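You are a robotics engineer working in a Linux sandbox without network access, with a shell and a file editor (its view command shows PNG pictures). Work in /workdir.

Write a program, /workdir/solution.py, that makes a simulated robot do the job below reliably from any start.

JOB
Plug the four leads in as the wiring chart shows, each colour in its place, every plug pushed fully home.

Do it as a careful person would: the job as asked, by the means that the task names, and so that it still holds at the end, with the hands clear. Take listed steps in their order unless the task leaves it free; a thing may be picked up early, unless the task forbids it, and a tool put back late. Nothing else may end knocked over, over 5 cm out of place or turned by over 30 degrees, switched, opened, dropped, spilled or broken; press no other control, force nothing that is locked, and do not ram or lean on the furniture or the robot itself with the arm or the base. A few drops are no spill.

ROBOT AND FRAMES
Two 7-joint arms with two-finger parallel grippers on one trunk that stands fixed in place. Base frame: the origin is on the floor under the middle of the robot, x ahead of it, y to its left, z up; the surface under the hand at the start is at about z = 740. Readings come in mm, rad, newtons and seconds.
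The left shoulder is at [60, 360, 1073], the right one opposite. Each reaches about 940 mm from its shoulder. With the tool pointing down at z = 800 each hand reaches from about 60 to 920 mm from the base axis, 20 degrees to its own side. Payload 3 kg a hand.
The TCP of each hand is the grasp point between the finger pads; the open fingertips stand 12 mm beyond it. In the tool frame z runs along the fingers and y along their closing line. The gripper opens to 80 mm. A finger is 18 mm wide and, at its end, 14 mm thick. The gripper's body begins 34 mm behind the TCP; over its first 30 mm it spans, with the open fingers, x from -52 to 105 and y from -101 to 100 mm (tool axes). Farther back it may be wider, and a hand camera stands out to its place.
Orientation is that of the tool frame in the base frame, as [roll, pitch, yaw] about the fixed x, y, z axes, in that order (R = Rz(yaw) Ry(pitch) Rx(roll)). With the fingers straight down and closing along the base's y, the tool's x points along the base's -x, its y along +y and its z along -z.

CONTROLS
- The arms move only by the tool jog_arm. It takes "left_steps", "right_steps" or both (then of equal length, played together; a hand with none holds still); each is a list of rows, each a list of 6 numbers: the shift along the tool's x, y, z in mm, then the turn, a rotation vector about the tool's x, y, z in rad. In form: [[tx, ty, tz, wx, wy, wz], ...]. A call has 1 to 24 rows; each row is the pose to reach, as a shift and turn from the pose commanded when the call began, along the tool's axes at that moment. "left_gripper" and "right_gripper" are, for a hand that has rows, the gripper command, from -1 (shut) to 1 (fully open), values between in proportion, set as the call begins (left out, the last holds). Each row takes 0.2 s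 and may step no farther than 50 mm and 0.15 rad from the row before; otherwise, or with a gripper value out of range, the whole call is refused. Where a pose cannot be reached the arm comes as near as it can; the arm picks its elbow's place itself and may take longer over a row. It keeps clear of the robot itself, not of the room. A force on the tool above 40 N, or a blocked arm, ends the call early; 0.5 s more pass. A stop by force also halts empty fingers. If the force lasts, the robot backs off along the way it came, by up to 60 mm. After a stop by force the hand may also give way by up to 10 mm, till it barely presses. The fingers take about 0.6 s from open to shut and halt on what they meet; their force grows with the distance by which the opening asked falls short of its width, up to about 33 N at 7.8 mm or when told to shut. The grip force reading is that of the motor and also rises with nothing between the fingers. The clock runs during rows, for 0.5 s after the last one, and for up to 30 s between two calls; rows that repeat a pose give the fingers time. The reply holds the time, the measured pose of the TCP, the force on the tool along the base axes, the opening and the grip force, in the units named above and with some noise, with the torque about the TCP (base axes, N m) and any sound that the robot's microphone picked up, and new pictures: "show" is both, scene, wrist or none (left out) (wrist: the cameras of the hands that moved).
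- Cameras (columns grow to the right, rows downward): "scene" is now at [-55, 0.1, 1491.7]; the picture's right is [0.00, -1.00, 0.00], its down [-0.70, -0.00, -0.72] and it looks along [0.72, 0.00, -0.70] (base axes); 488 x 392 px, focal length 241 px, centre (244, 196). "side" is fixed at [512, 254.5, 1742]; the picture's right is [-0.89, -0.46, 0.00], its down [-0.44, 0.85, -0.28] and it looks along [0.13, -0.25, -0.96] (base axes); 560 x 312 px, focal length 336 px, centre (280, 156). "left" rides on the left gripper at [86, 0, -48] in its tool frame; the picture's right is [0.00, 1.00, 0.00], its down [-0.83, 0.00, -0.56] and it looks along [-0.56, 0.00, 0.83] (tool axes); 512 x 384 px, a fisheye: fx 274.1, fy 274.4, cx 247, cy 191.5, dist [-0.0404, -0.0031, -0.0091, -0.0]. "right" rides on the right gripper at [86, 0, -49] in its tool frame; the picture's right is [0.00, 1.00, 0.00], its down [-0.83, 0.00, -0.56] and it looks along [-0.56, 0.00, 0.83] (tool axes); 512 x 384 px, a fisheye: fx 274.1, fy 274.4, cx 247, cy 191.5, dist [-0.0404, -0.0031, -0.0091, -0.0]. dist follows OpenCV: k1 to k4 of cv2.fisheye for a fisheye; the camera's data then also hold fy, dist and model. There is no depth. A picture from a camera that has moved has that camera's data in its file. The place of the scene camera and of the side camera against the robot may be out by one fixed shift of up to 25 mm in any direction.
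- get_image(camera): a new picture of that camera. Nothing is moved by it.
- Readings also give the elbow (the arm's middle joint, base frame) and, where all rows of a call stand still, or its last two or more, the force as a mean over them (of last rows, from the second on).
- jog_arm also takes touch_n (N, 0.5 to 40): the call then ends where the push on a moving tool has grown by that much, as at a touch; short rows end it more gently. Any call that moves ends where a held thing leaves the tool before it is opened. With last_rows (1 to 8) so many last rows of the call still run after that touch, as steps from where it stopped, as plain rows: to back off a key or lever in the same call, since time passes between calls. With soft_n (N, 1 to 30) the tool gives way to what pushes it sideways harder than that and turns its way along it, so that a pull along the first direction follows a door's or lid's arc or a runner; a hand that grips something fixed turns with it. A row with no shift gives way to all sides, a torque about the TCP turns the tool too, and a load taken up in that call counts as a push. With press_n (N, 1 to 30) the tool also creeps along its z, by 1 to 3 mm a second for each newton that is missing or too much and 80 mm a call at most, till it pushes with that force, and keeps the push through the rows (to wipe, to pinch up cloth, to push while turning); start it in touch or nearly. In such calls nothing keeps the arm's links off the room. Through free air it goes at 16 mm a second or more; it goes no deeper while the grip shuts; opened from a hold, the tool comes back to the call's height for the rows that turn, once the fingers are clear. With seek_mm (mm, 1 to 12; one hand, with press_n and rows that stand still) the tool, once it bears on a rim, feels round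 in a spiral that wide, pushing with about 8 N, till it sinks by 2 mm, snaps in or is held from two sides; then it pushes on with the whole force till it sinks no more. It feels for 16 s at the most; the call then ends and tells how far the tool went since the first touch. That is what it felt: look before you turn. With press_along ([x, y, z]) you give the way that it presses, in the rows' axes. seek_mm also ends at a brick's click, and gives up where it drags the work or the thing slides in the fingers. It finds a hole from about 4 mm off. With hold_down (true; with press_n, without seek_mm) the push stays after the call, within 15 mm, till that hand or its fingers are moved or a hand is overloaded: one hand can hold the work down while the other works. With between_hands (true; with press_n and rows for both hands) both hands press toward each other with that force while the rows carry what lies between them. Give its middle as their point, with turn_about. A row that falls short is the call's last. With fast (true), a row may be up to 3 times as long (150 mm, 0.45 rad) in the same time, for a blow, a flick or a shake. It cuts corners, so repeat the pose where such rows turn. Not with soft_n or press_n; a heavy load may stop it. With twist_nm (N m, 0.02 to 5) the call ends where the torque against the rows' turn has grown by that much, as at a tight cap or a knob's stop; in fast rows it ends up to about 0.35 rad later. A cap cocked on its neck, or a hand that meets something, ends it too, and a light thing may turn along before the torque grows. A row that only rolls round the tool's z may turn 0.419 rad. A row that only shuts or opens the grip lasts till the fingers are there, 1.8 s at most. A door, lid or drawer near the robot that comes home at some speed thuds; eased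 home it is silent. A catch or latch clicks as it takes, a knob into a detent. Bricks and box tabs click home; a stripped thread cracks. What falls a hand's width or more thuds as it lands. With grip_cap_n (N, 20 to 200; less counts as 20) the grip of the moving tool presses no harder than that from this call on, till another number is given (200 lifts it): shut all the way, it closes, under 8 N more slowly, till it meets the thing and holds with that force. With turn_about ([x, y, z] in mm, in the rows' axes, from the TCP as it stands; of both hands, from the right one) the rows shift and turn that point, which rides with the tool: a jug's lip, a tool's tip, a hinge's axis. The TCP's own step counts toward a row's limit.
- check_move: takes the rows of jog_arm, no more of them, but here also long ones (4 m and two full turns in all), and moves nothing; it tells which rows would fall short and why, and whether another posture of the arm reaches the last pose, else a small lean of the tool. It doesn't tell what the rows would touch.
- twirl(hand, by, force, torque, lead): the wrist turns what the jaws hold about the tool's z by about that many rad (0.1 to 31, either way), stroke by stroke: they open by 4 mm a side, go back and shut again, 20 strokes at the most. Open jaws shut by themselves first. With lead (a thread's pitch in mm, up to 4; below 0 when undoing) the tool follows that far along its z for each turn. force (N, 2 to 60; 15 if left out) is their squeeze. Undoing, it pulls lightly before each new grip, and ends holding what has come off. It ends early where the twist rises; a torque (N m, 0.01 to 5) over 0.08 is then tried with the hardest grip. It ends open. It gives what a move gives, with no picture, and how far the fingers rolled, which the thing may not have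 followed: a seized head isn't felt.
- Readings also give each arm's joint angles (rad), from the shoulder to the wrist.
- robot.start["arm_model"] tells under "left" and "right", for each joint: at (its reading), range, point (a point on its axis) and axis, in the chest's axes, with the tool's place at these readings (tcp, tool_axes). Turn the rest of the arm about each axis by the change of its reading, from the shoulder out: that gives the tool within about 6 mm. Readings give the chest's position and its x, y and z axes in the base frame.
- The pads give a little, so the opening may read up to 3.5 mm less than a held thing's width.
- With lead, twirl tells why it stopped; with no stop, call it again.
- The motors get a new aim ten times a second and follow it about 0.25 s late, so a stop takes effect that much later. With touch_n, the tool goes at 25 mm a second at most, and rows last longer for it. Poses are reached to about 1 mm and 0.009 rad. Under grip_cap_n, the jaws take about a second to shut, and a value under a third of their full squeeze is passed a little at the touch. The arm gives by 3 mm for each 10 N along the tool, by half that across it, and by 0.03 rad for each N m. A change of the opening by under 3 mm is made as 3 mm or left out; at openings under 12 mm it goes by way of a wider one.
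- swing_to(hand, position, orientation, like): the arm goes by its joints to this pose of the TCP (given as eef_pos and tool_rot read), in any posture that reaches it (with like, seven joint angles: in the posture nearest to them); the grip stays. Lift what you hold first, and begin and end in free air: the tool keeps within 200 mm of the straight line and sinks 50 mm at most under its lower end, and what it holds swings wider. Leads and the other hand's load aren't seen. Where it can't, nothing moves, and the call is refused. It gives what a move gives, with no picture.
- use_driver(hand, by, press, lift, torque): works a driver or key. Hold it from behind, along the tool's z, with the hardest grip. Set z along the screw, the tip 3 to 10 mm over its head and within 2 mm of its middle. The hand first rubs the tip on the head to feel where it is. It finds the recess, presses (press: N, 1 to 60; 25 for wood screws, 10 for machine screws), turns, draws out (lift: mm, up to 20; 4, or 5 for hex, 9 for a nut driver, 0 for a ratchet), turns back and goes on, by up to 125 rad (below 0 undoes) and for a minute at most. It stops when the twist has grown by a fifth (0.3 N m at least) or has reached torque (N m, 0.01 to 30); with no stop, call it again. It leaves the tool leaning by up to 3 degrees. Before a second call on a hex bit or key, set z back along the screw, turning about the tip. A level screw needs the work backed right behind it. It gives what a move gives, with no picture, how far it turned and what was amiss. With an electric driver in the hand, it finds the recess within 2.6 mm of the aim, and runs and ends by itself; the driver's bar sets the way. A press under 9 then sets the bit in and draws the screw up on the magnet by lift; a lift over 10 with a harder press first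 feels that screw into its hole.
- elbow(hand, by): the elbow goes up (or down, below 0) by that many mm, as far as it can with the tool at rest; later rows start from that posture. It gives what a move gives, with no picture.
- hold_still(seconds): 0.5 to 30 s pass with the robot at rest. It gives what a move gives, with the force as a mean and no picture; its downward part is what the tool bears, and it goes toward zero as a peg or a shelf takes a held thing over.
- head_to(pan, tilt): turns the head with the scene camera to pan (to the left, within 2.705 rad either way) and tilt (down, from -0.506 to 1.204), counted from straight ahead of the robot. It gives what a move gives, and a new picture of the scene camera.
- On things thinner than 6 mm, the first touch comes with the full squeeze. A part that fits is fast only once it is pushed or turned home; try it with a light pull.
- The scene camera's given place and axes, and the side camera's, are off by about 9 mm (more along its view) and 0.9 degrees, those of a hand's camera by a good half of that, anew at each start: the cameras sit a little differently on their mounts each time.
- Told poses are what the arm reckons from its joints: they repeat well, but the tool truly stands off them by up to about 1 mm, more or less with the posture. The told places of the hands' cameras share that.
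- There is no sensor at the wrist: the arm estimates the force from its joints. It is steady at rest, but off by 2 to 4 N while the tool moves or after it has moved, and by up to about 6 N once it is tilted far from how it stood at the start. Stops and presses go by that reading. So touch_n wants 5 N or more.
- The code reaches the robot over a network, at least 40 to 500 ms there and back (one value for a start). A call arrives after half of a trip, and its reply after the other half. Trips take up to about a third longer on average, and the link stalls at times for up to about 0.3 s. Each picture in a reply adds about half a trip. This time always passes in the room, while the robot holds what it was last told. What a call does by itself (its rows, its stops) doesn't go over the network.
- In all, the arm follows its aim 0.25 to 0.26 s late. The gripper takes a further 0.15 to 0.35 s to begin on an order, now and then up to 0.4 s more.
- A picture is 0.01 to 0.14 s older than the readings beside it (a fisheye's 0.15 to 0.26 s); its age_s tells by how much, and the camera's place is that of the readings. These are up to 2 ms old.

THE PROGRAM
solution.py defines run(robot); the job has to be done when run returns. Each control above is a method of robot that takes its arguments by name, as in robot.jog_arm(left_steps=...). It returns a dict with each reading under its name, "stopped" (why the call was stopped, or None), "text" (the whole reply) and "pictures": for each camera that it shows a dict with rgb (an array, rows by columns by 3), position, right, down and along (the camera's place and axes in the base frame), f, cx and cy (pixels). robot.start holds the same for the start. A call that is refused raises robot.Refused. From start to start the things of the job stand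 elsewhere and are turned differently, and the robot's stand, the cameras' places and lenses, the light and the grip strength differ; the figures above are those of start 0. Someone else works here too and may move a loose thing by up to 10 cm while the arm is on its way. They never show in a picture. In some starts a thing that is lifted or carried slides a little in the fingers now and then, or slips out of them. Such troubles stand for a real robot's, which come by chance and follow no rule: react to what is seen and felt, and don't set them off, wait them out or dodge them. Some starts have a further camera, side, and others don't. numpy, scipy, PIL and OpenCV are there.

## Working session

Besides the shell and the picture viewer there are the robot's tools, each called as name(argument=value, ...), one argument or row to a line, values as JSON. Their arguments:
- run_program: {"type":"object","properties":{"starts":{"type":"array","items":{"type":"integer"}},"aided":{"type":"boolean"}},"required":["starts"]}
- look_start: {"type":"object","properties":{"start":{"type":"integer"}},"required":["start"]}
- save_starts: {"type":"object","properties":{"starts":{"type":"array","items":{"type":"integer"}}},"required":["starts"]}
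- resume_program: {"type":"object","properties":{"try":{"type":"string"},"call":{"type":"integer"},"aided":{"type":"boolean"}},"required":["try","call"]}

Start 0 reads:
time: 0.0
left_eef_pos: [540.0, 180.4, 1020.7]
left_tool_rot: [3.138, 0.0, 3.14]
left_contact_force: [0.0, 0.0, 0.0]
left_ft_torque: [0.0, 0.0, 0.0]
left_width: 80.0
left_gripper_force: 0.1
left_joint angles: [0.258, -0.045, 0.099, 2.262, 0.002, 0.927, 0.354]
left_elbow: [122.9, 334.8, 1391.9]
right_eef_pos: [578.5, -205.5, 1027.5]
right_tool_rot: [3.141, 0.0, -3.142]
right_contact_force: [0.0, 0.0, 0.0]
right_ft_torque: [0.0, 0.0, 0.0]
right_width: 80.0
right_gripper_force: 0.0
right_joint angles: [0.209, 0.028, 0.08, 2.154, -0.003, 0.962, 0.293]
right_elbow: [146.9, -335.0, 1387.2]
chest position: [0.0, 0.0, 1073.0]
chest axes: [[1.0, -0.0002, 0.0], [0.0002, 1.0, 0.0], [0.0, 0.0, 1.0]]
head pan, tilt: [0.002, 0.773]
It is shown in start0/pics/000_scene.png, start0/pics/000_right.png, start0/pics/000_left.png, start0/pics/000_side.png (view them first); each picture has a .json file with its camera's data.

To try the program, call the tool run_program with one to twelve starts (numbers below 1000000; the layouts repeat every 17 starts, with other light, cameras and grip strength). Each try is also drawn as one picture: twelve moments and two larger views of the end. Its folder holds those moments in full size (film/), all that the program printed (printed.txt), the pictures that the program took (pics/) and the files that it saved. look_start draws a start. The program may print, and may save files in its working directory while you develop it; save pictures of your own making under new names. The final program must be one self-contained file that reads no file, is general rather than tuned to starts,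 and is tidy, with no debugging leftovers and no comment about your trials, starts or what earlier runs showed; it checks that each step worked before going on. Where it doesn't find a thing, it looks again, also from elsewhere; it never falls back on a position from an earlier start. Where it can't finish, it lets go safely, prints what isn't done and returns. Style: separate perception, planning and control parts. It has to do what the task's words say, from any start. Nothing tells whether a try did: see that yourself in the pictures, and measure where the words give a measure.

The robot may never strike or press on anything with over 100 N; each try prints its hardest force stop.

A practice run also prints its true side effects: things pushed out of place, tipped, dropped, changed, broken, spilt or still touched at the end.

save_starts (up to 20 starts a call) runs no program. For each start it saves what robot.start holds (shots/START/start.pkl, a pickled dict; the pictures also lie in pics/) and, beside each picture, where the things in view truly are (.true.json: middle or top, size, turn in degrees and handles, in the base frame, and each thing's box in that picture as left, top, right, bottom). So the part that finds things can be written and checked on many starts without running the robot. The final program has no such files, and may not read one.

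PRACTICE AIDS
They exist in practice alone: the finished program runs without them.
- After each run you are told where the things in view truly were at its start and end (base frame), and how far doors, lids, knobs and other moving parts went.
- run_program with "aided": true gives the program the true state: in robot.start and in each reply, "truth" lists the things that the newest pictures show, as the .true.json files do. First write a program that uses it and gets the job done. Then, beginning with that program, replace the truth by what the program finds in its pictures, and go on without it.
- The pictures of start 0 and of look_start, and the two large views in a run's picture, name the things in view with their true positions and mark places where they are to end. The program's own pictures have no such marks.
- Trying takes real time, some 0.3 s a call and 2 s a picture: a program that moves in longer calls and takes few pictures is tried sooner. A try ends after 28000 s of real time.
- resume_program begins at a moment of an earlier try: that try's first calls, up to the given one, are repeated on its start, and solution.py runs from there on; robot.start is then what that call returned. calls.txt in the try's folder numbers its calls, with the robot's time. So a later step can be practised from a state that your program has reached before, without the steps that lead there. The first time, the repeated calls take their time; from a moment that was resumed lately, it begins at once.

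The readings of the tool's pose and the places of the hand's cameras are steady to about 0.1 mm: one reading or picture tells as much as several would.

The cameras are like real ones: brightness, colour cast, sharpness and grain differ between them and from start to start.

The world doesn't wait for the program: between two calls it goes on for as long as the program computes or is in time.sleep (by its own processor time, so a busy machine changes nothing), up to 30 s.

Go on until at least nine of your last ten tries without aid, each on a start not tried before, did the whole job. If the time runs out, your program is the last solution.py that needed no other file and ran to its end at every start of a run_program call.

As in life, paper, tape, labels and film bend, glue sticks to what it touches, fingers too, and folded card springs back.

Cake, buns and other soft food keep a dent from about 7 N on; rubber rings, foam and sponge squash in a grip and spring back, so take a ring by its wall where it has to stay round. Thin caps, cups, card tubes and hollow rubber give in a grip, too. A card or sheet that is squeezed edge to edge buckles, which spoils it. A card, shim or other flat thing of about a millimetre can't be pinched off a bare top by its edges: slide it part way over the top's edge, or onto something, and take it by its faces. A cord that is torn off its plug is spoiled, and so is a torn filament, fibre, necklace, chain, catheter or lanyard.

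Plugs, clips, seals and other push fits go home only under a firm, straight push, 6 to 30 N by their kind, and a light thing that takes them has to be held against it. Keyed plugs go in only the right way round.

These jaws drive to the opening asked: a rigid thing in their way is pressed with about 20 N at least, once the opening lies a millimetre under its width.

```bash
cd /workdir; ls -laR . | head -50; for f in start0/pics/*.json; do echo $f; cat $f; echo; done; nproc; free -g; python3 -c "import cv2, scipy, numpy; print(cv2.__version__, scipy.__version__, numpy.__version__)"; pip list 2>/dev/null | head -60
```

```text
.:
total 16
drwxr-xr-x  4 agent agent 4096 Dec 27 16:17 .
drwxr-xr-x 22 root  root  4096 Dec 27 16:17 ..
drwxr-xr-x  2 agent agent 4096 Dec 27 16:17 pics
drwxr-xr-x  3 agent agent 4096 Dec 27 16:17 start0

./pics:
total 8
drwxr-xr-x 2 agent agent 4096 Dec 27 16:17 .
drwxr-xr-x 4 agent agent 4096 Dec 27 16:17 ..

./start0:
total 12
drwxr-xr-x 3 agent agent 4096 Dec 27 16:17 .
drwxr-xr-x 4 agent agent 4096 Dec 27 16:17 ..
drwxr-xr-x 2 agent agent 4096 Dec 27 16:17 pics

./start0/pics:
total 1132
drwxr-xr-x 2 agent agent   4096 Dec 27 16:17 .
drwxr-xr-x 3 agent agent   4096 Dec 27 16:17 ..
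-rw-r--r-- 1 agent agent    266 Jan  1  1970 000_left.json
-rw-r--r-- 1 agent agent 319086 Jan  1  1970 000_left.png
-rw-r--r-- 1 agent agent    270 Jan  1  1970 000_right.json
-rw-r--r-- 1 agent agent 249319 Jan  1  1970 000_right.png
-rw-r--r-- 1 agent agent    190 Jan  1  1970 000_scene.json
-rw-r--r-- 1 agent agent 256286 Jan  1  1970 000_scene.png
-rw-r--r-- 1 agent agent    196 Jan  1  1970 000_side.json
-rw-r--r-- 1 agent agent 304144 Jan  1  1970 000_side.png
start0/pics/000_left.json
{"position": [454.4, 180.3, 1070.9], "right": [0.0028, 1.0, 0.0025], "down": [0.8264, -0.0037, 0.563], "along": [0.563, 0.0006, -0.8265], "f": 274.1, "cx": 247.0, "cy": 191.5, "fy": 274.4, "dist": [-0.0404, -0.0031, -0.0091, -0.0], "model": "fisheye", "age_s": 0.17}
start0/pics/000_right.json
{"position": [492.1, -205.7, 1076.5], "right": [0.0009, 1.0, -0.0005], "down": [0.827, -0.0004, 0.5622], "along": [0.5622, -0.0009, -0.827], "f": 274.1, "cx": 247.0, "cy": 191.5, "fy": 274.4, "dist": [-0.0404, -0.0031, -0.0091, -0.0], "model": "fisheye", "age_s": 0.252}
start0/pics/000_scene.json
{"position": [-55.0, 0.1, 1491.7], "right": [0.001, -1.0, 0.0], "down": [-0.6978, -0.0007, -0.7162], "along": [0.7162, 0.0008, -0.6978], "f": 241.3, "cx": 244.0, "cy": 196.0, "age_s": 0.029}
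start0/pics/000_side.json
{"position": [512.0, 254.5, 1742.0], "right": [-0.8878, -0.4603, 0.0], "down": [-0.4416, 0.8518, -0.2819], "along": [0.1298, -0.2503, -0.9594], "f": 336.2, "cx": 280.0, "cy": 156.0, "age_s": 0.04}
2
               total        used        free      shared  buff/cache   available
Mem:               3           0           3           0           0           3
Swap:              0           0           0
4.12.0 1.16.1 2.3.5
```

View /workdir/start0/pics/000_scene.png

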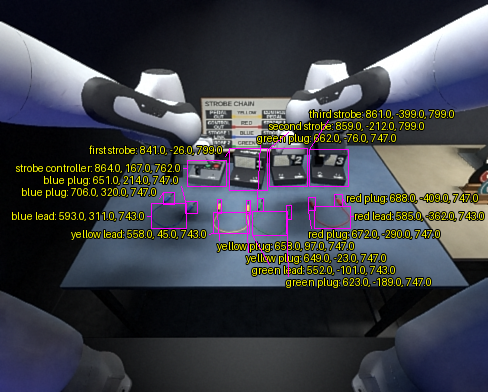

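View /workdir/start0/pics/000_right.png

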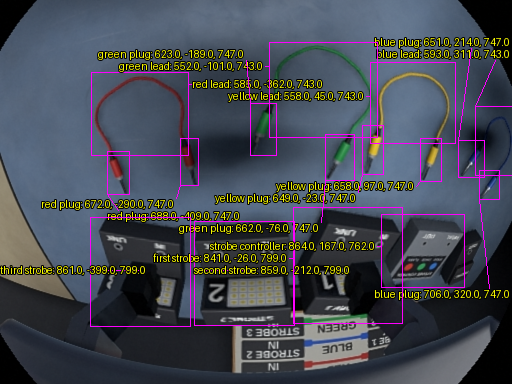

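View /workdir/start0/pics/000_left.png

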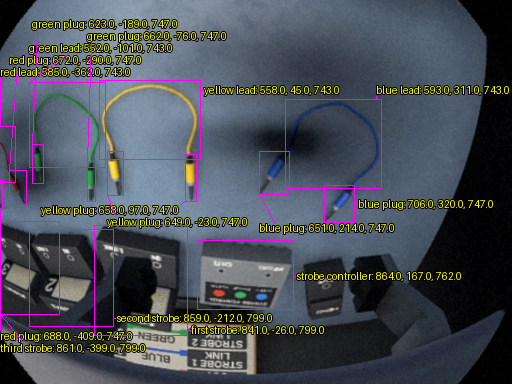

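View /workdir/start0/pics/000_side.png

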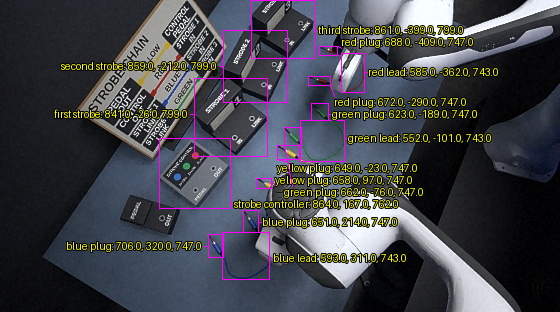

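save_starts(
  starts=[0,1,2,3,4,5,6,7,8,9,10,11,12,13,14,15,16],
)

```text
shots/0: start.pkl, pics/000_scene.true.json, pics/000_right.true.json, pics/000_left.true.json, pics/000_side.true.json
shots/1: start.pkl, pics/000_scene.true.json, pics/000_right.true.json, pics/000_left.true.json, pics/000_side.true.json
shots/2: start.pkl, pics/000_scene.true.json, pics/000_right.true.json, pics/000_left.true.json, pics/000_side.true.json
shots/3: start.pkl, pics/000_scene.true.json, pics/000_right.true.json, pics/000_left.true.json, pics/000_side.true.json
shots/4: start.pkl, pics/000_scene.true.json, pics/000_right.true.json, pics/000_left.true.json, pics/000_side.true.json
shots/5: start.pkl, pics/000_scene.true.json, pics/000_right.true.json, pics/000_left.true.json, pics/000_side.true.json
shots/6: start.pkl, pics/000_scene.true.json, pics/000_right.true.json, pics/000_left.true.json, pics/000_side.true.json
shots/7: start.pkl, pics/000_scene.true.json, pics/000_right.true.json, pics/000_left.true.json, pics/000_side.true.json
shots/8: start.pkl, pics/000_scene.true.json, pics/000_right.true.json, pics/000_left.true.json, pics/000_side.true.json
shots/9: start.pkl, pics/000_scene.true.json, pics/000_right.true.json, pics/000_left.true.json, pics/000_side.true.json
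shots/10: start.pkl, pics/000_scene.true.json, pics/000_right.true.json, pics/000_left.true.json, pics/000_side.true.json
shots/11: start.pkl, pics/000_scene.true.json, pics/000_right.true.json, pics/000_left.true.json, pics/000_side.true.json
shots/12: start.pkl, pics/000_scene.true.json, pics/000_right.true.json, pics/000_left.true.json, pics/000_side.true.json
shots/13: start.pkl, pics/000_scene.true.json, pics/000_right.true.json, pics/000_left.true.json, pics/000_side.true.json
shots/14: start.pkl, pics/000_scene.true.json, pics/000_right.true.json, pics/000_left.true.json, pics/000_side.true.json
shots/15: start.pkl, pics/000_scene.true.json, pics/000_right.true.json, pics/000_left.true.json, pics/000_side.true.json
shots/16: start.pkl, pics/000_scene.true.json, pics/000_right.true.json, pics/000_left.true.json, pics/000_side.true.json
```

```bash
cd /workdir; mkdir -p v; cat > montage.py <<'E'
import pickle, numpy as np, cv2
def load(s): return pickle.load(open(f'shots/{s}/start.pkl','rb'))
ims=[]
for s in range(17):
    d=load(s)
    print(s, d['left_eef_pos'], d['right_eef_pos'], d['chest position'], d['chest axes'][0], d['head pan, tilt'], list(d['pictures']), d['pictures']['scene']['position'], d['pictures']['scene']['f'], d['pictures']['left']['f'],d['pictures']['left']['cx'],d['pictures']['left']['cy'], d['pictures']['scene']['rgb'].shape)
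    im=d['pictures']['scene']['rgb'][70:270,110:400]
    im=cv2.resize(im,None,fx=2.2,fy=2.2,interpolation=cv2.INTER_CUBIC)
    cv2.putText(im,str(s),(5,25),0,1,(255,255,0),2)
    ims.append(im)
ims.append(ims[0]*0)
for k in range(2):
    m=np.vstack([np.hstack(ims[k*9+i*3:k*9+i*3+3]) for i in range(3)])
    cv2.imwrite(f'v/scene{k}.png',m[...,::-1])
E
python3 montage.py
```

```text
0 [540.0, 180.4, 1020.7] [578.5, -205.5, 1027.5] [0.0, 0.0, 1073.0] [1.0, -0.0002, 0.0] [0.002, 0.773] ['scene', 'right', 'left', 'side'] [-5.5000e+01  1.0000e-01  1.4917e+03] 241.3 274.1 247.0 191.5 (392, 488, 3)
1 [497.8, 299.5, 1047.5] [493.3, -150.7, 1005.6] [-0.0, 0.2, 1072.7] [1.0, -0.0002, 0.0] [-0.023, 0.92] ['scene', 'right', 'left', 'side'] [ -66.8   -2.1 1476.4] 210.3 274.1 247.0 191.5 (392, 488, 3)
2 [568.8, 174.7, 1079.8] [583.3, -247.8, 1033.4] [-0.1, -0.0, 1072.9] [1.0, -0.0002, 0.0] [0.0, 0.857] ['scene', 'right', 'left', 'side'] [ -61.4    0.  1482.8] 213.5 274.1 247.0 191.5 (392, 488, 3)
3 [549.8, 278.6, 1047.1] [616.8, -189.2, 1040.6] [0.0, 0.1, 1073.0] [1.0, -0.0002, 0.0] [0.031, 0.806] ['scene', 'right', 'left', 'side'] [ -57.5    3.4 1488.1] 198.2 274.1 247.0 191.5 (392, 488, 3)
4 [496.7, 232.8, 1045.2] [642.2, -165.3, 1024.6] [0.0, -0.1, 1073.0] [1.0, -0.0002, 0.0] [0.035, 0.843] ['scene', 'right', 'left', 'side'] [ -60.4    3.5 1484.2] 182.5 274.1 247.0 191.5 (392, 488, 3)
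5 [494.2, 333.8, 1092.0] [619.4, -112.7, 1063.8] [-0.1, -0.1, 1073.1] [1.0, -0.0002, 0.0] [0.035, 0.831] ['scene', 'right', 'left', 'side'] [ -59.4    3.8 1485.6] 235.4 274.1 247.0 191.5 (392, 488, 3)
6 [516.2, 163.7, 1003.7] [594.3, -226.6, 1078.9] [-0.1, 0.1, 1072.8] [1.0, -0.0002, 0.0] [-0.035, 0.794] ['scene', 'right', 'left', 'side'] [ -56.7   -3.7 1489.4] 236.3 274.1 247.0 191.5 (392, 488, 3)
7 [599.2, 274.6, 1000.1] [469.2, -220.9, 1100.3] [0.0, 0.0, 1073.0] [1.0, 0.0, 0.0] [0.047, 0.853] ['scene', 'right', 'left', 'side'] [ -61.3    4.8 1483. ] 246.2 274.1 247.0 191.5 (392, 488, 3)
8 [556.1, 338.8, 1089.9] [491.7, -175.9, 1041.6] [-0.0, -0.2, 1073.1] [1.0, -0.0002, 0.0] [-0.11, 0.815] ['scene', 'right', 'left', 'side'] [ -58.9  -11.6 1487.1] 190.7 274.1 247.0 191.5 (392, 488, 3)
9 [554.1, 321.5, 1017.4] [481.5, -61.1, 1035.4] [0.0, -0.1, 1073.0] [1.0, -0.0002, 0.0] [0.138, 0.827] ['scene', 'right', 'left', 'side'] [ -60.1   14.5 1485.8] 200.9 274.1 247.0 191.5 (392, 488, 3)
10 [504.5, 233.6, 1094.5] [497.7, -235.2, 1013.1] [-0.0, 0.0, 1073.0] [1.0, -0.0002, 0.0] [-0.049, 0.794] ['scene', 'right', 'left', 'side'] [ -56.7   -5.2 1489.4] 182.3 274.1 247.0 191.5 (392, 488, 3)
11 [469.2, 342.6, 1086.3] [405.8, -61.7, 1049.4] [-0.1, -0.1, 1073.1] [1.0, -0.0002, 0.0] [0.115, 0.768] ['scene', 'right', 'left', 'side'] [ -55.4   12.6 1492.2] 205.7 274.1 247.0 191.5 (392, 488, 3)
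12 [574.8, 308.6, 1080.8] [589.8, -216.2, 1079.4] [-0.0, -0.1, 1073.0] [1.0, -0.0002, 0.0] [0.052, 0.853] ['scene', 'right', 'left', 'side'] [ -61.2    5.4 1483.2] 221.6 274.1 247.0 191.5 (392, 488, 3)
13 [432.9, 383.5, 998.7] [633.9, -137.6, 1009.6] [0.1, -0.1, 1073.0] [1.0, -0.0002, 0.0] [0.162, 0.88] ['scene', 'right', 'left', 'side'] [ -64.6   16.4 1480.5] 236.2 274.1 247.0 191.5 (392, 488, 3)
14 [490.7, 253.8, 1072.9] [559.5, -150.1, 1074.3] [-0.1, -0.1, 1073.0] [1.0, 0.0, 0.0] [0.066, 0.798] ['scene', 'right', 'left', 'side'] [ -57.2    7.1 1488.9] 182.9 274.1 247.0 191.5 (392, 488, 3)
15 [622.6, 249.6, 1055.5] [489.9, -206.9, 1024.7] [-0.1, -0.1, 1072.8] [1.0, -0.0002, 0.0] [-0.075, 0.824] ['scene', 'right', 'left', 'side'] [ -59.1   -7.9 1486.3] 192.9 274.1 247.0 191.5 (392, 488, 3)
16 [553.9, 352.2, 1063.3] [639.6, -177.6, 1097.2] [0.0, 0.1, 1073.0] [1.0, -0.0002, 0.0] [0.216, 0.794] ['scene', 'right', 'left', 'side'] [ -59.2   23.1 1489.3] 218.2 274.1 247.0 191.5 (392, 488, 3)
```

View /workdir/v/scene0.png

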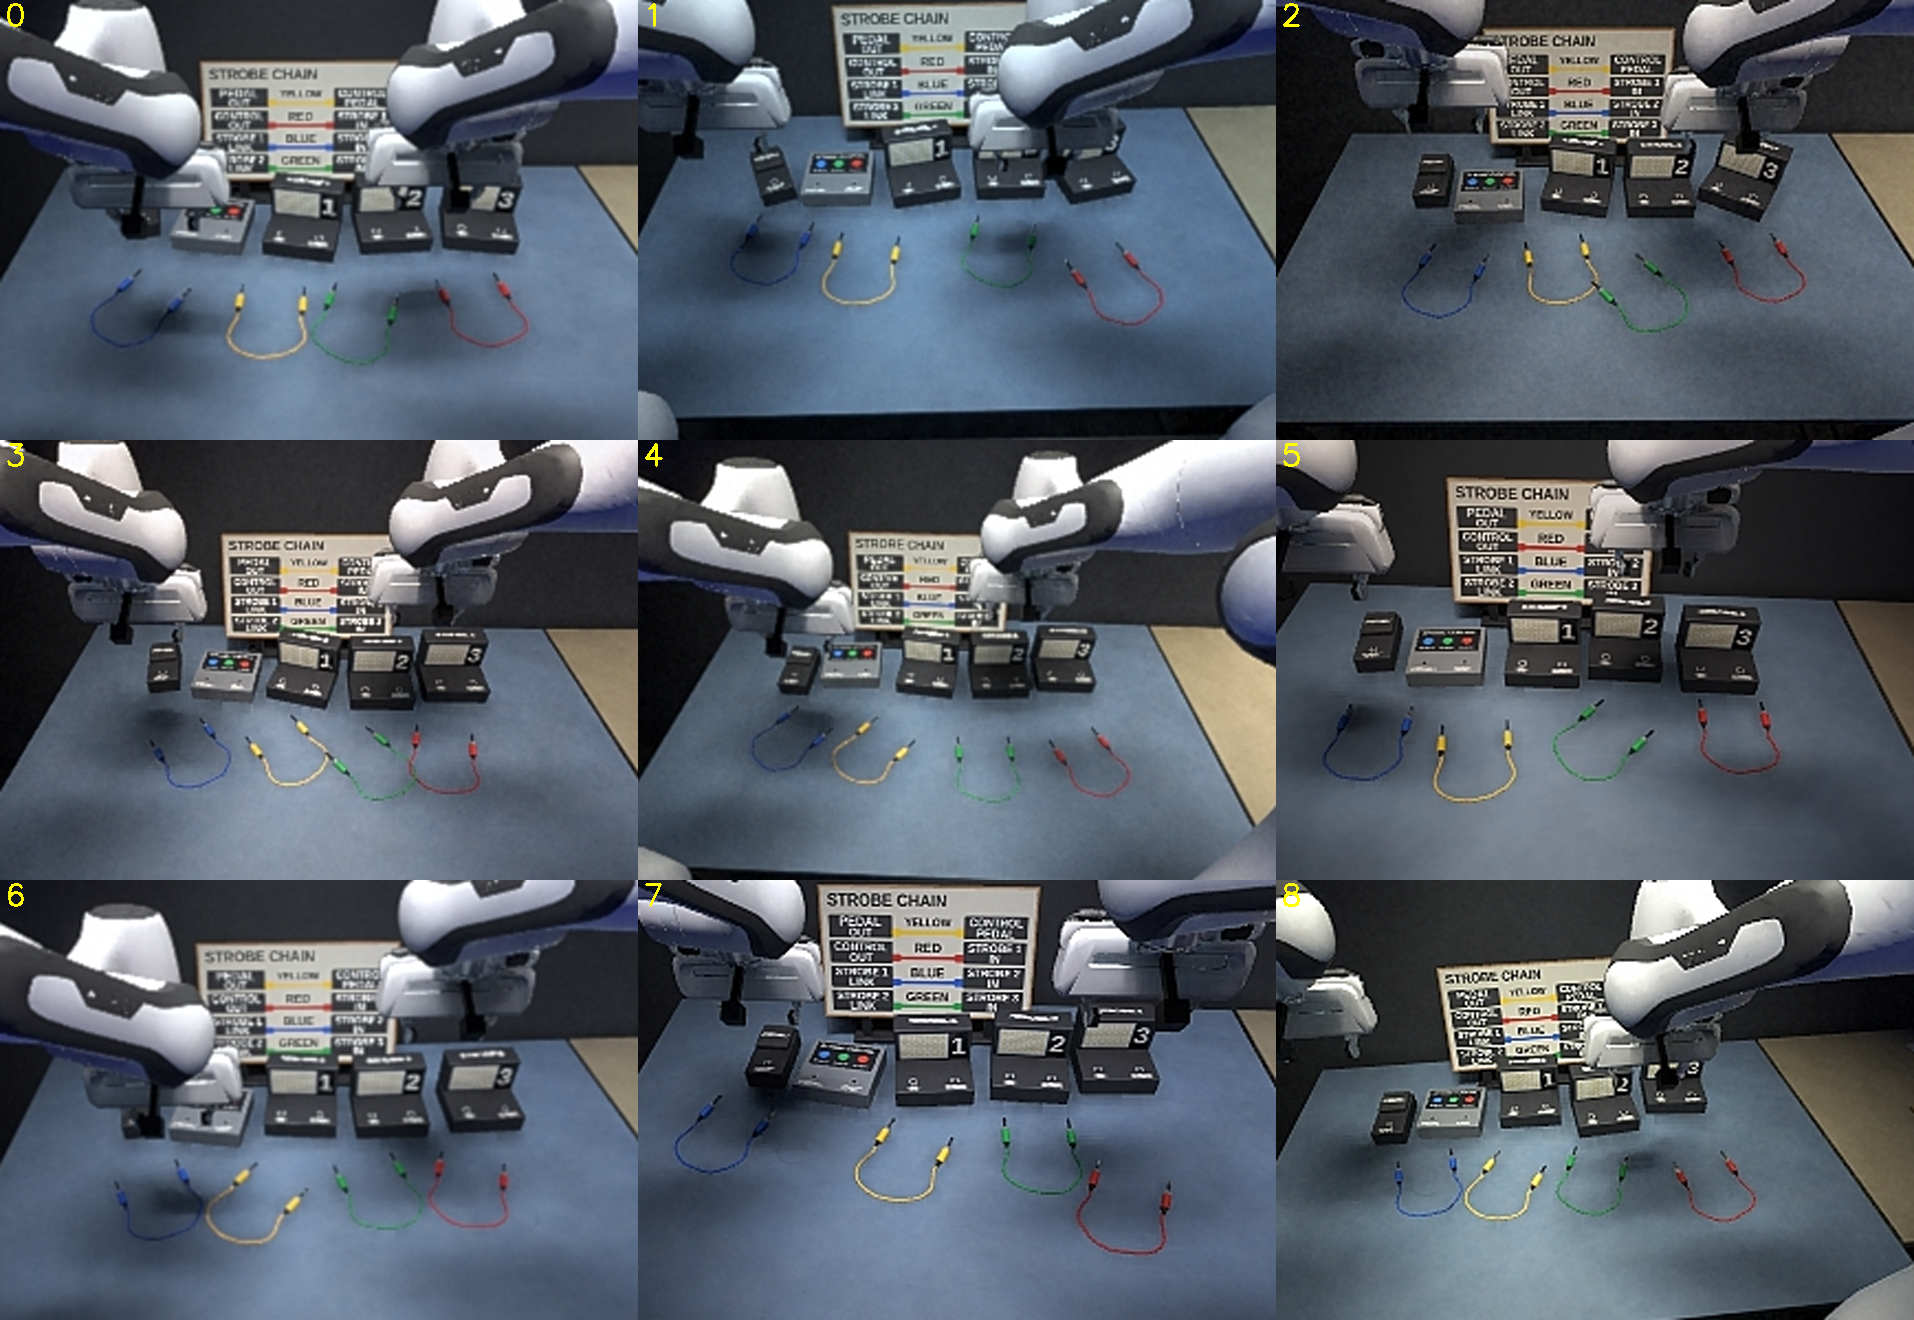

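View /workdir/v/scene1.png

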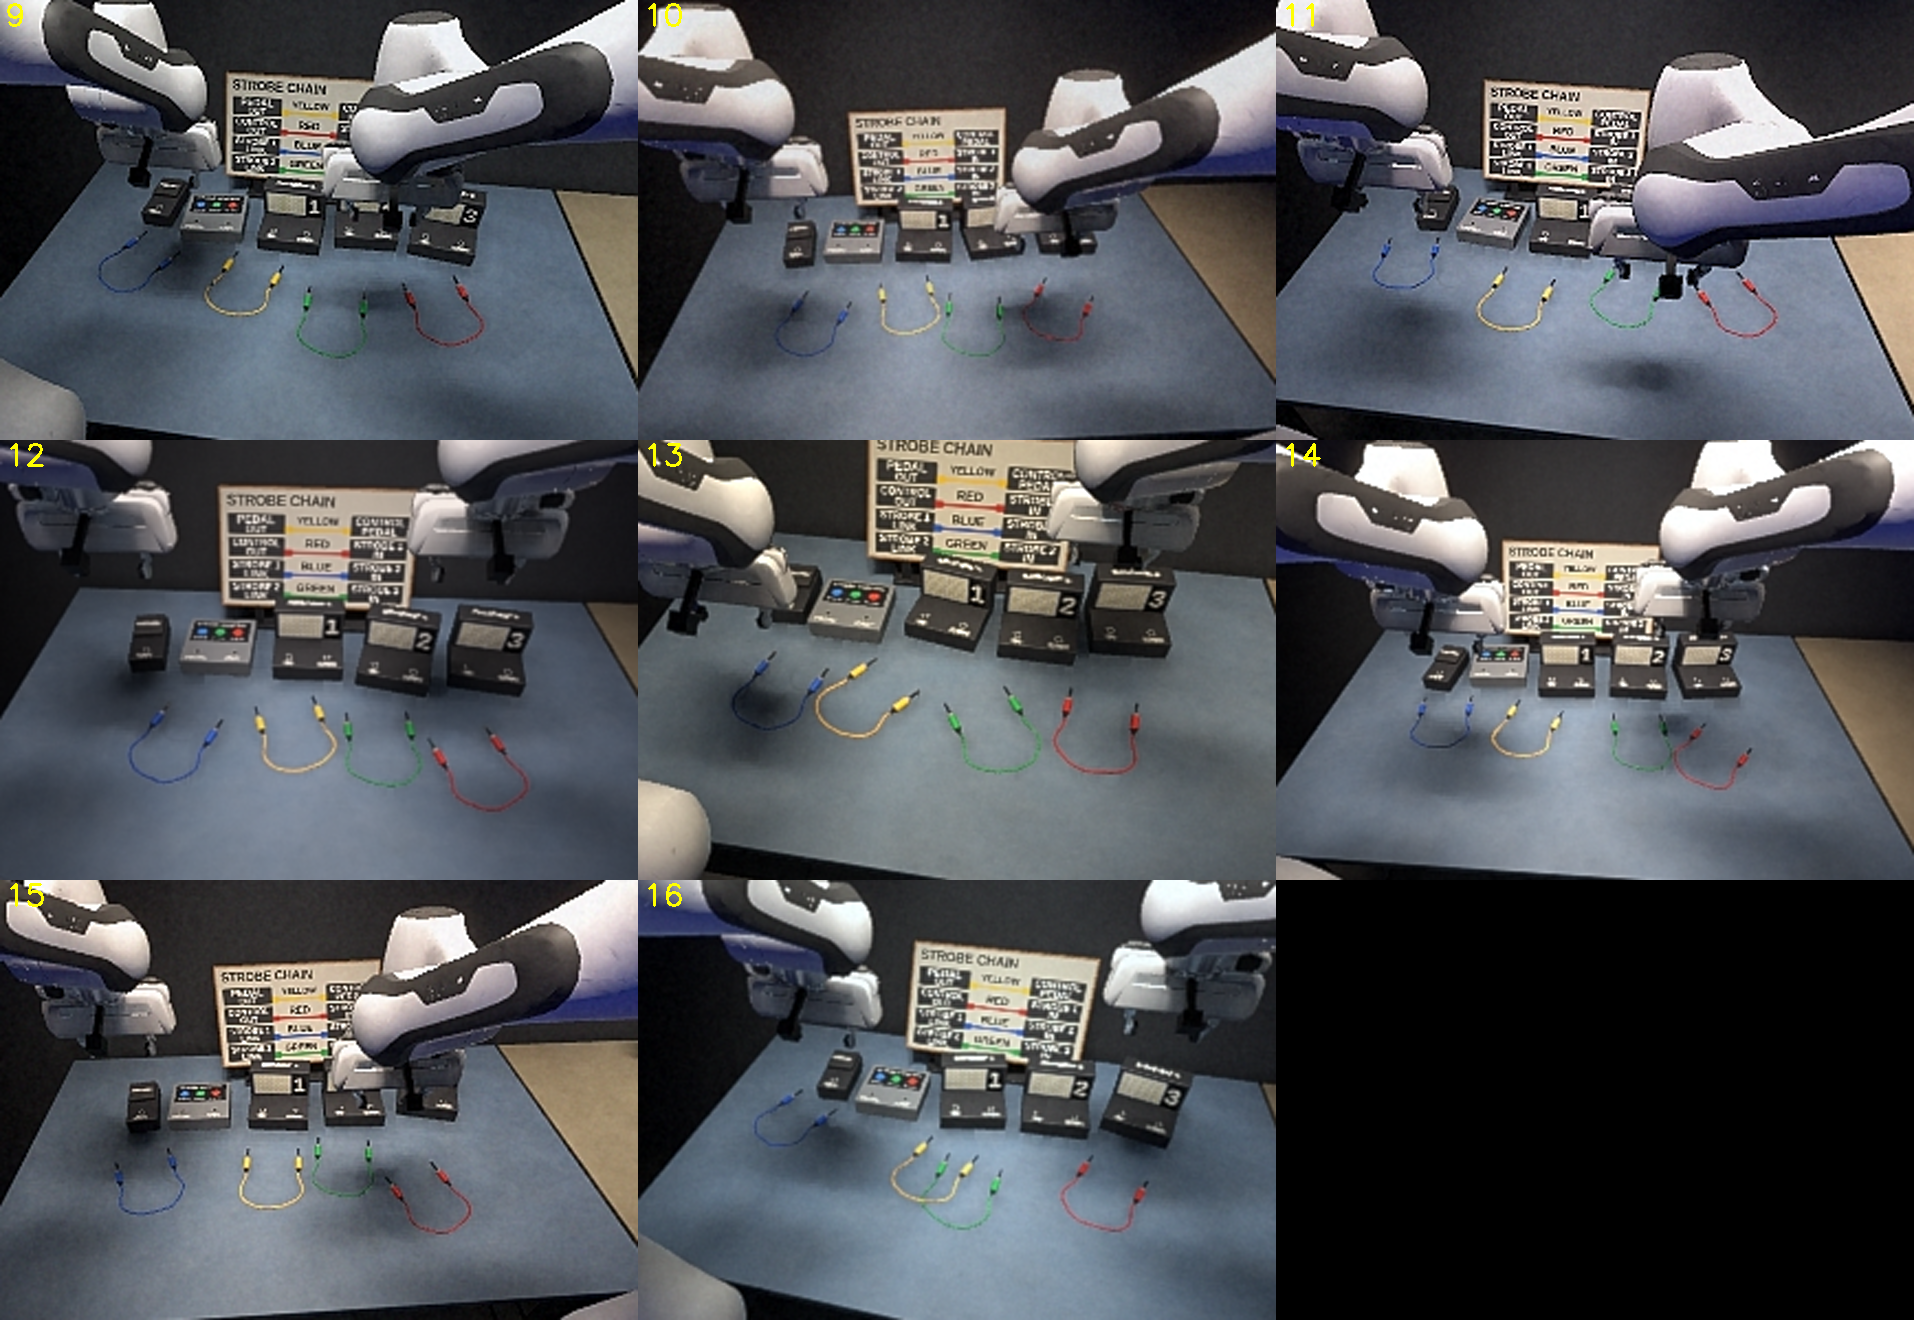

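```bash
cd /workdir; cat > tr.py <<'E'
import json,glob
for s in range(17):
    seen={}
    for c in ['scene','side','left','right']:
        try: t=json.load(open(f'shots/{s}/pics/000_{c}.true.json'))
        except: continue
        for x in t['things']:
            seen[(x['name'],tuple(x['centre']))]=x
    print('==',s)
    print('  '+'; '.join(f"{k[0]} {[int(v) for v in k[1]]} {x.get('yaw')}" for k,x in sorted(seen.items()) if 'plug' not in k[0] and 'lead' not in k[0]))
    print('  '+'; '.join(f"{k[0][:3]} {[int(v) for v in k[1]]} {x.get('yaw')}" for k,x in sorted(seen.items()) if 'plug' in k[0]))
E
python3 tr.py
python3 - <<'E'
import pickle,cv2,numpy as np
ims=[]
for s,c in [(0,'left'),(0,'right'),(7,'left'),(16,'right')]:
    d=pickle.load(open(f'/workdir/shots/{s}/start.pkl','rb'))
    ims.append(cv2.resize(d['pictures'][c]['rgb'][::-1,::-1],None,fx=1.9,fy=1.9,interpolation=cv2.INTER_CUBIC))
cv2.imwrite('/workdir/v/a.png',np.vstack([np.hstack(ims[:2]),np.hstack(ims[2:])])[...,::-1])
E
```

```text
== 0
  first strobe [841, -26, 799] -101.0; second strobe [859, -212, 799] -86.0; strobe controller [864, 167, 762] -98.0; third strobe [861, -399, 799] -98.0
  blu [651, 214, 747] -117.0; blu [706, 320, 747] -117.0; gre [623, -189, 747] -109.0; gre [662, -76, 747] -109.0; red [672, -290, 747] -82.0; red [688, -409, 747] -82.0; yel [649, -23, 747] -94.0; yel [658, 97, 747] -94.0
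== 1
  first strobe [750, 27, 799] -79.0; foot switch [760, 366, 768] -68.0; second strobe [760, -168, 799] -90.0; strobe controller [751, 213, 762] -91.0
  blu [592, 268, 747] -103.0; blu [620, 385, 747] -103.0; gre [572, -201, 747] -105.0; gre [604, -85, 747] -105.0; red [474, -270, 747] -69.0; red [517, -382, 747] -69.0; yel [545, 80, 747] -98.0; yel [561, 199, 747] -98.0
== 2
  first strobe [814, -33, 799] -101.0; second strobe [802, -215, 799] -90.0; strobe controller [788, 168, 762] -88.0; third strobe [816, -409, 799] -122.0
  blu [582, 168, 747] -105.0; blu [613, 284, 747] -105.0; gre [515, -76, 747] -53.0; gre [588, -172, 747] -53.0; red [621, -338, 747] -79.0; red [643, -456, 747] -79.0; yel [617, 76, 747] -79.0; yel [639, -42, 747] -79.0
== 3
  first strobe [767, 19, 799] -105.0; second strobe [752, -165, 799] -90.0; strobe controller [778, 209, 762] -95.0; third strobe [780, -343, 799] -90.0
  blu [543, 334, 747] -54.0; blu [614, 237, 747] -54.0; gre [517, -54, 747] -51.0; gre [594, -147, 747] -50.0; red [570, -349, 747] -102.0; red [596, -232, 747] -104.0; yel [558, 126, 747] -56.0; yel [625, 26, 747] -56.0
== 4
  first strobe [745, 16, 799] -96.0; foot switch [732, 358, 768] -92.0; second strobe [745, -171, 799] -86.0; third strobe [778, -348, 799] -89.0
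  blu [522, 258, 747] -124.0; blu [589, 358, 747] -124.0; gre [504, -65, 747] -87.0; gre [511, -185, 747] -87.0; red [505, -296, 747] -68.0; red [551, -407, 747] -68.0; yel [493, 60, 747] -126.0; yel [563, 157, 747] -126.0
== 5
  first strobe [751, 72, 799] -89.0; second strobe [778, -96, 799] -91.0; strobe controller [744, 272, 762] -85.0; third strobe [752, -283, 799] -91.0
  blu [574, 319, 747] -91.0; blu [575, 439, 747] -91.0; gre [545, -121, 747] -129.0; gre [621, -28, 747] -129.0; red [620, -363, 747] -91.0; red [623, -243, 747] -91.0; yel [531, 245, 747] -81.0; yel [549, 126, 747] -81.0
== 6
  foot switch [827, 313, 768] -81.0; second strobe [802, -215, 799] -90.0; strobe controller [802, 158, 762] -100.0; third strobe [810, -412, 799] -89.0
  blu [600, 317, 747] -64.0; blu [653, 210, 747] -64.0; gre [620, -97, 747] -75.0; gre [651, -213, 747] -75.0; red [609, -409, 747] -109.0; red [649, -295, 747] -109.0; yel [568, -10, 747] -127.0; yel [641, 85, 747] -127.0
== 7
  first strobe [748, 22, 799] -86.0; foot switch [789, 349, 768] -92.0; second strobe [765, -168, 799] -93.0; strobe controller [746, 205, 762] -99.0
  blu [617, 335, 747] -108.0; blu [655, 449, 747] -108.0; gre [610, -116, 747] -90.0; gre [611, -236, 747] -90.0; red [470, -377, 747] -112.0; red [515, -265, 747] -112.0; yel [558, -5, 747] -111.0; yel [602, 107, 747] -111.0
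== 8
  foot switch [761, 363, 768] -92.0; second strobe [735, -154, 799] -86.0; strobe controller [768, 219, 762] -95.0; third strobe [789, -342, 799] -95.0
  blu [593, 331, 747] -78.0; blu [618, 214, 747] -78.0; gre [550, -173, 747] -111.0; gre [593, -60, 747] -111.0; red [520, -292, 747] -81.0; red [538, -411, 747] -81.0; yel [546, 19, 747] -118.0; yel [603, 124, 747] -118.0
== 9
  first strobe [745, 123, 799] -92.0; foot switch [796, 462, 768] -93.0; second strobe [780, -54, 799] -88.0; strobe controller [756, 319, 762] -86.0
  blu [605, 397, 747] -119.0; blu [662, 502, 747] -119.0; gre [535, -59, 747] -91.0; gre [537, 61, 747] -91.0; red [574, -156, 747] -73.0; red [610, -270, 747] -73.0; yel [591, 137, 747] -105.0; yel [621, 254, 747] -105.0
== 10
  second strobe [822, -204, 799] -83.0; third strobe [826, -409, 799] -93.0
  blu [577, 178, 747] -110.0; blu [618, 291, 747] -110.0; gre [572, -190, 747] -98.0; gre [589, -71, 747] -98.0; red [567, -403, 747] -124.0; red [634, -304, 747] -124.0; yel [638, 93, 747] -81.0; yel [656, -26, 747] -81.0
== 11
  
  blu [731, 550, 747] -83.0; blu [746, 431, 747] -83.0; gre [672, -116, 747] -110.0; gre [714, -3, 747] -110.0; red [671, -210, 747] -64.0; red [724, -318, 747] -64.0; yel [638, 133, 747] -103.0; yel [665, 250, 747] -103.0
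== 12
  foot switch [785, 375, 768] -82.0; second strobe [749, -168, 799] -102.0; strobe controller [783, 218, 762] -90.0; third strobe [757, -359, 799] -99.0
  blu [545, 196, 747] -109.0; blu [585, 310, 747] -109.0; gre [575, -63, 747] -86.0; gre [583, -183, 747] -86.0; red [517, -229, 747] -71.0; red [556, -342, 747] -71.0; yel [582, 111, 747] -73.0; yel [618, -4, 747] -73.0
== 13
  first strobe [758, 115, 799] -101.0; second strobe [742, -65, 799] -91.0; strobe controller [743, 318, 762] -91.0; third strobe [786, -240, 799] -86.0
  blu [548, 339, 747] -103.0; blu [576, 455, 747] -103.0; gre [501, 75, 747] -60.0; gre [560, -30, 747] -60.0; red [553, -248, 747] -99.0; red [572, -130, 747] -99.0; yel [526, 166, 747] -125.0; yel [595, 265, 747] -125.0
== 14
  second strobe [813, -114, 799] -91.0; third strobe [829, -298, 799] -83.0
  blu [670, 442, 747] -85.0; blu [681, 322, 747] -85.0; gre [640, -50, 747] -86.0; gre [648, -170, 747] -86.0; red [557, -348, 747] -128.0; red [631, -254, 747] -128.0; yel [642, 92, 747] -107.0; yel [677, 207, 747] -107.0
== 15
  first strobe [798, -30, 799] -96.0; foot switch [814, 317, 768] -82.0; second strobe [798, -219, 799] -93.0; strobe controller [812, 172, 762] -89.0
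  blu [602, 344, 747] -71.0; blu [642, 231, 747] -70.0; gre [637, -234, 747] -99.0; gre [655, -115, 747] -99.0; red [520, -270, 747] -72.0; red [557, -384, 747] -72.0; yel [618, -66, 747] -94.0; yel [626, 54, 747] -94.0
== 16
  foot switch [830, 466, 768] -87.0; second strobe [823, -62, 799] -87.0; strobe controller [800, 318, 762] -90.0; third strobe [852, -257, 799] -105.0
  blu [690, 456, 747] -115.0; blu [741, 564, 747] -115.0; gre [585, 38, 747] -99.0; gre [605, 155, 747] -99.0; red [624, -248, 747] -113.0; red [672, -138, 747] -113.0; yel [614, 101, 747] -110.0; yel [651, 210, 747] -111.0
```

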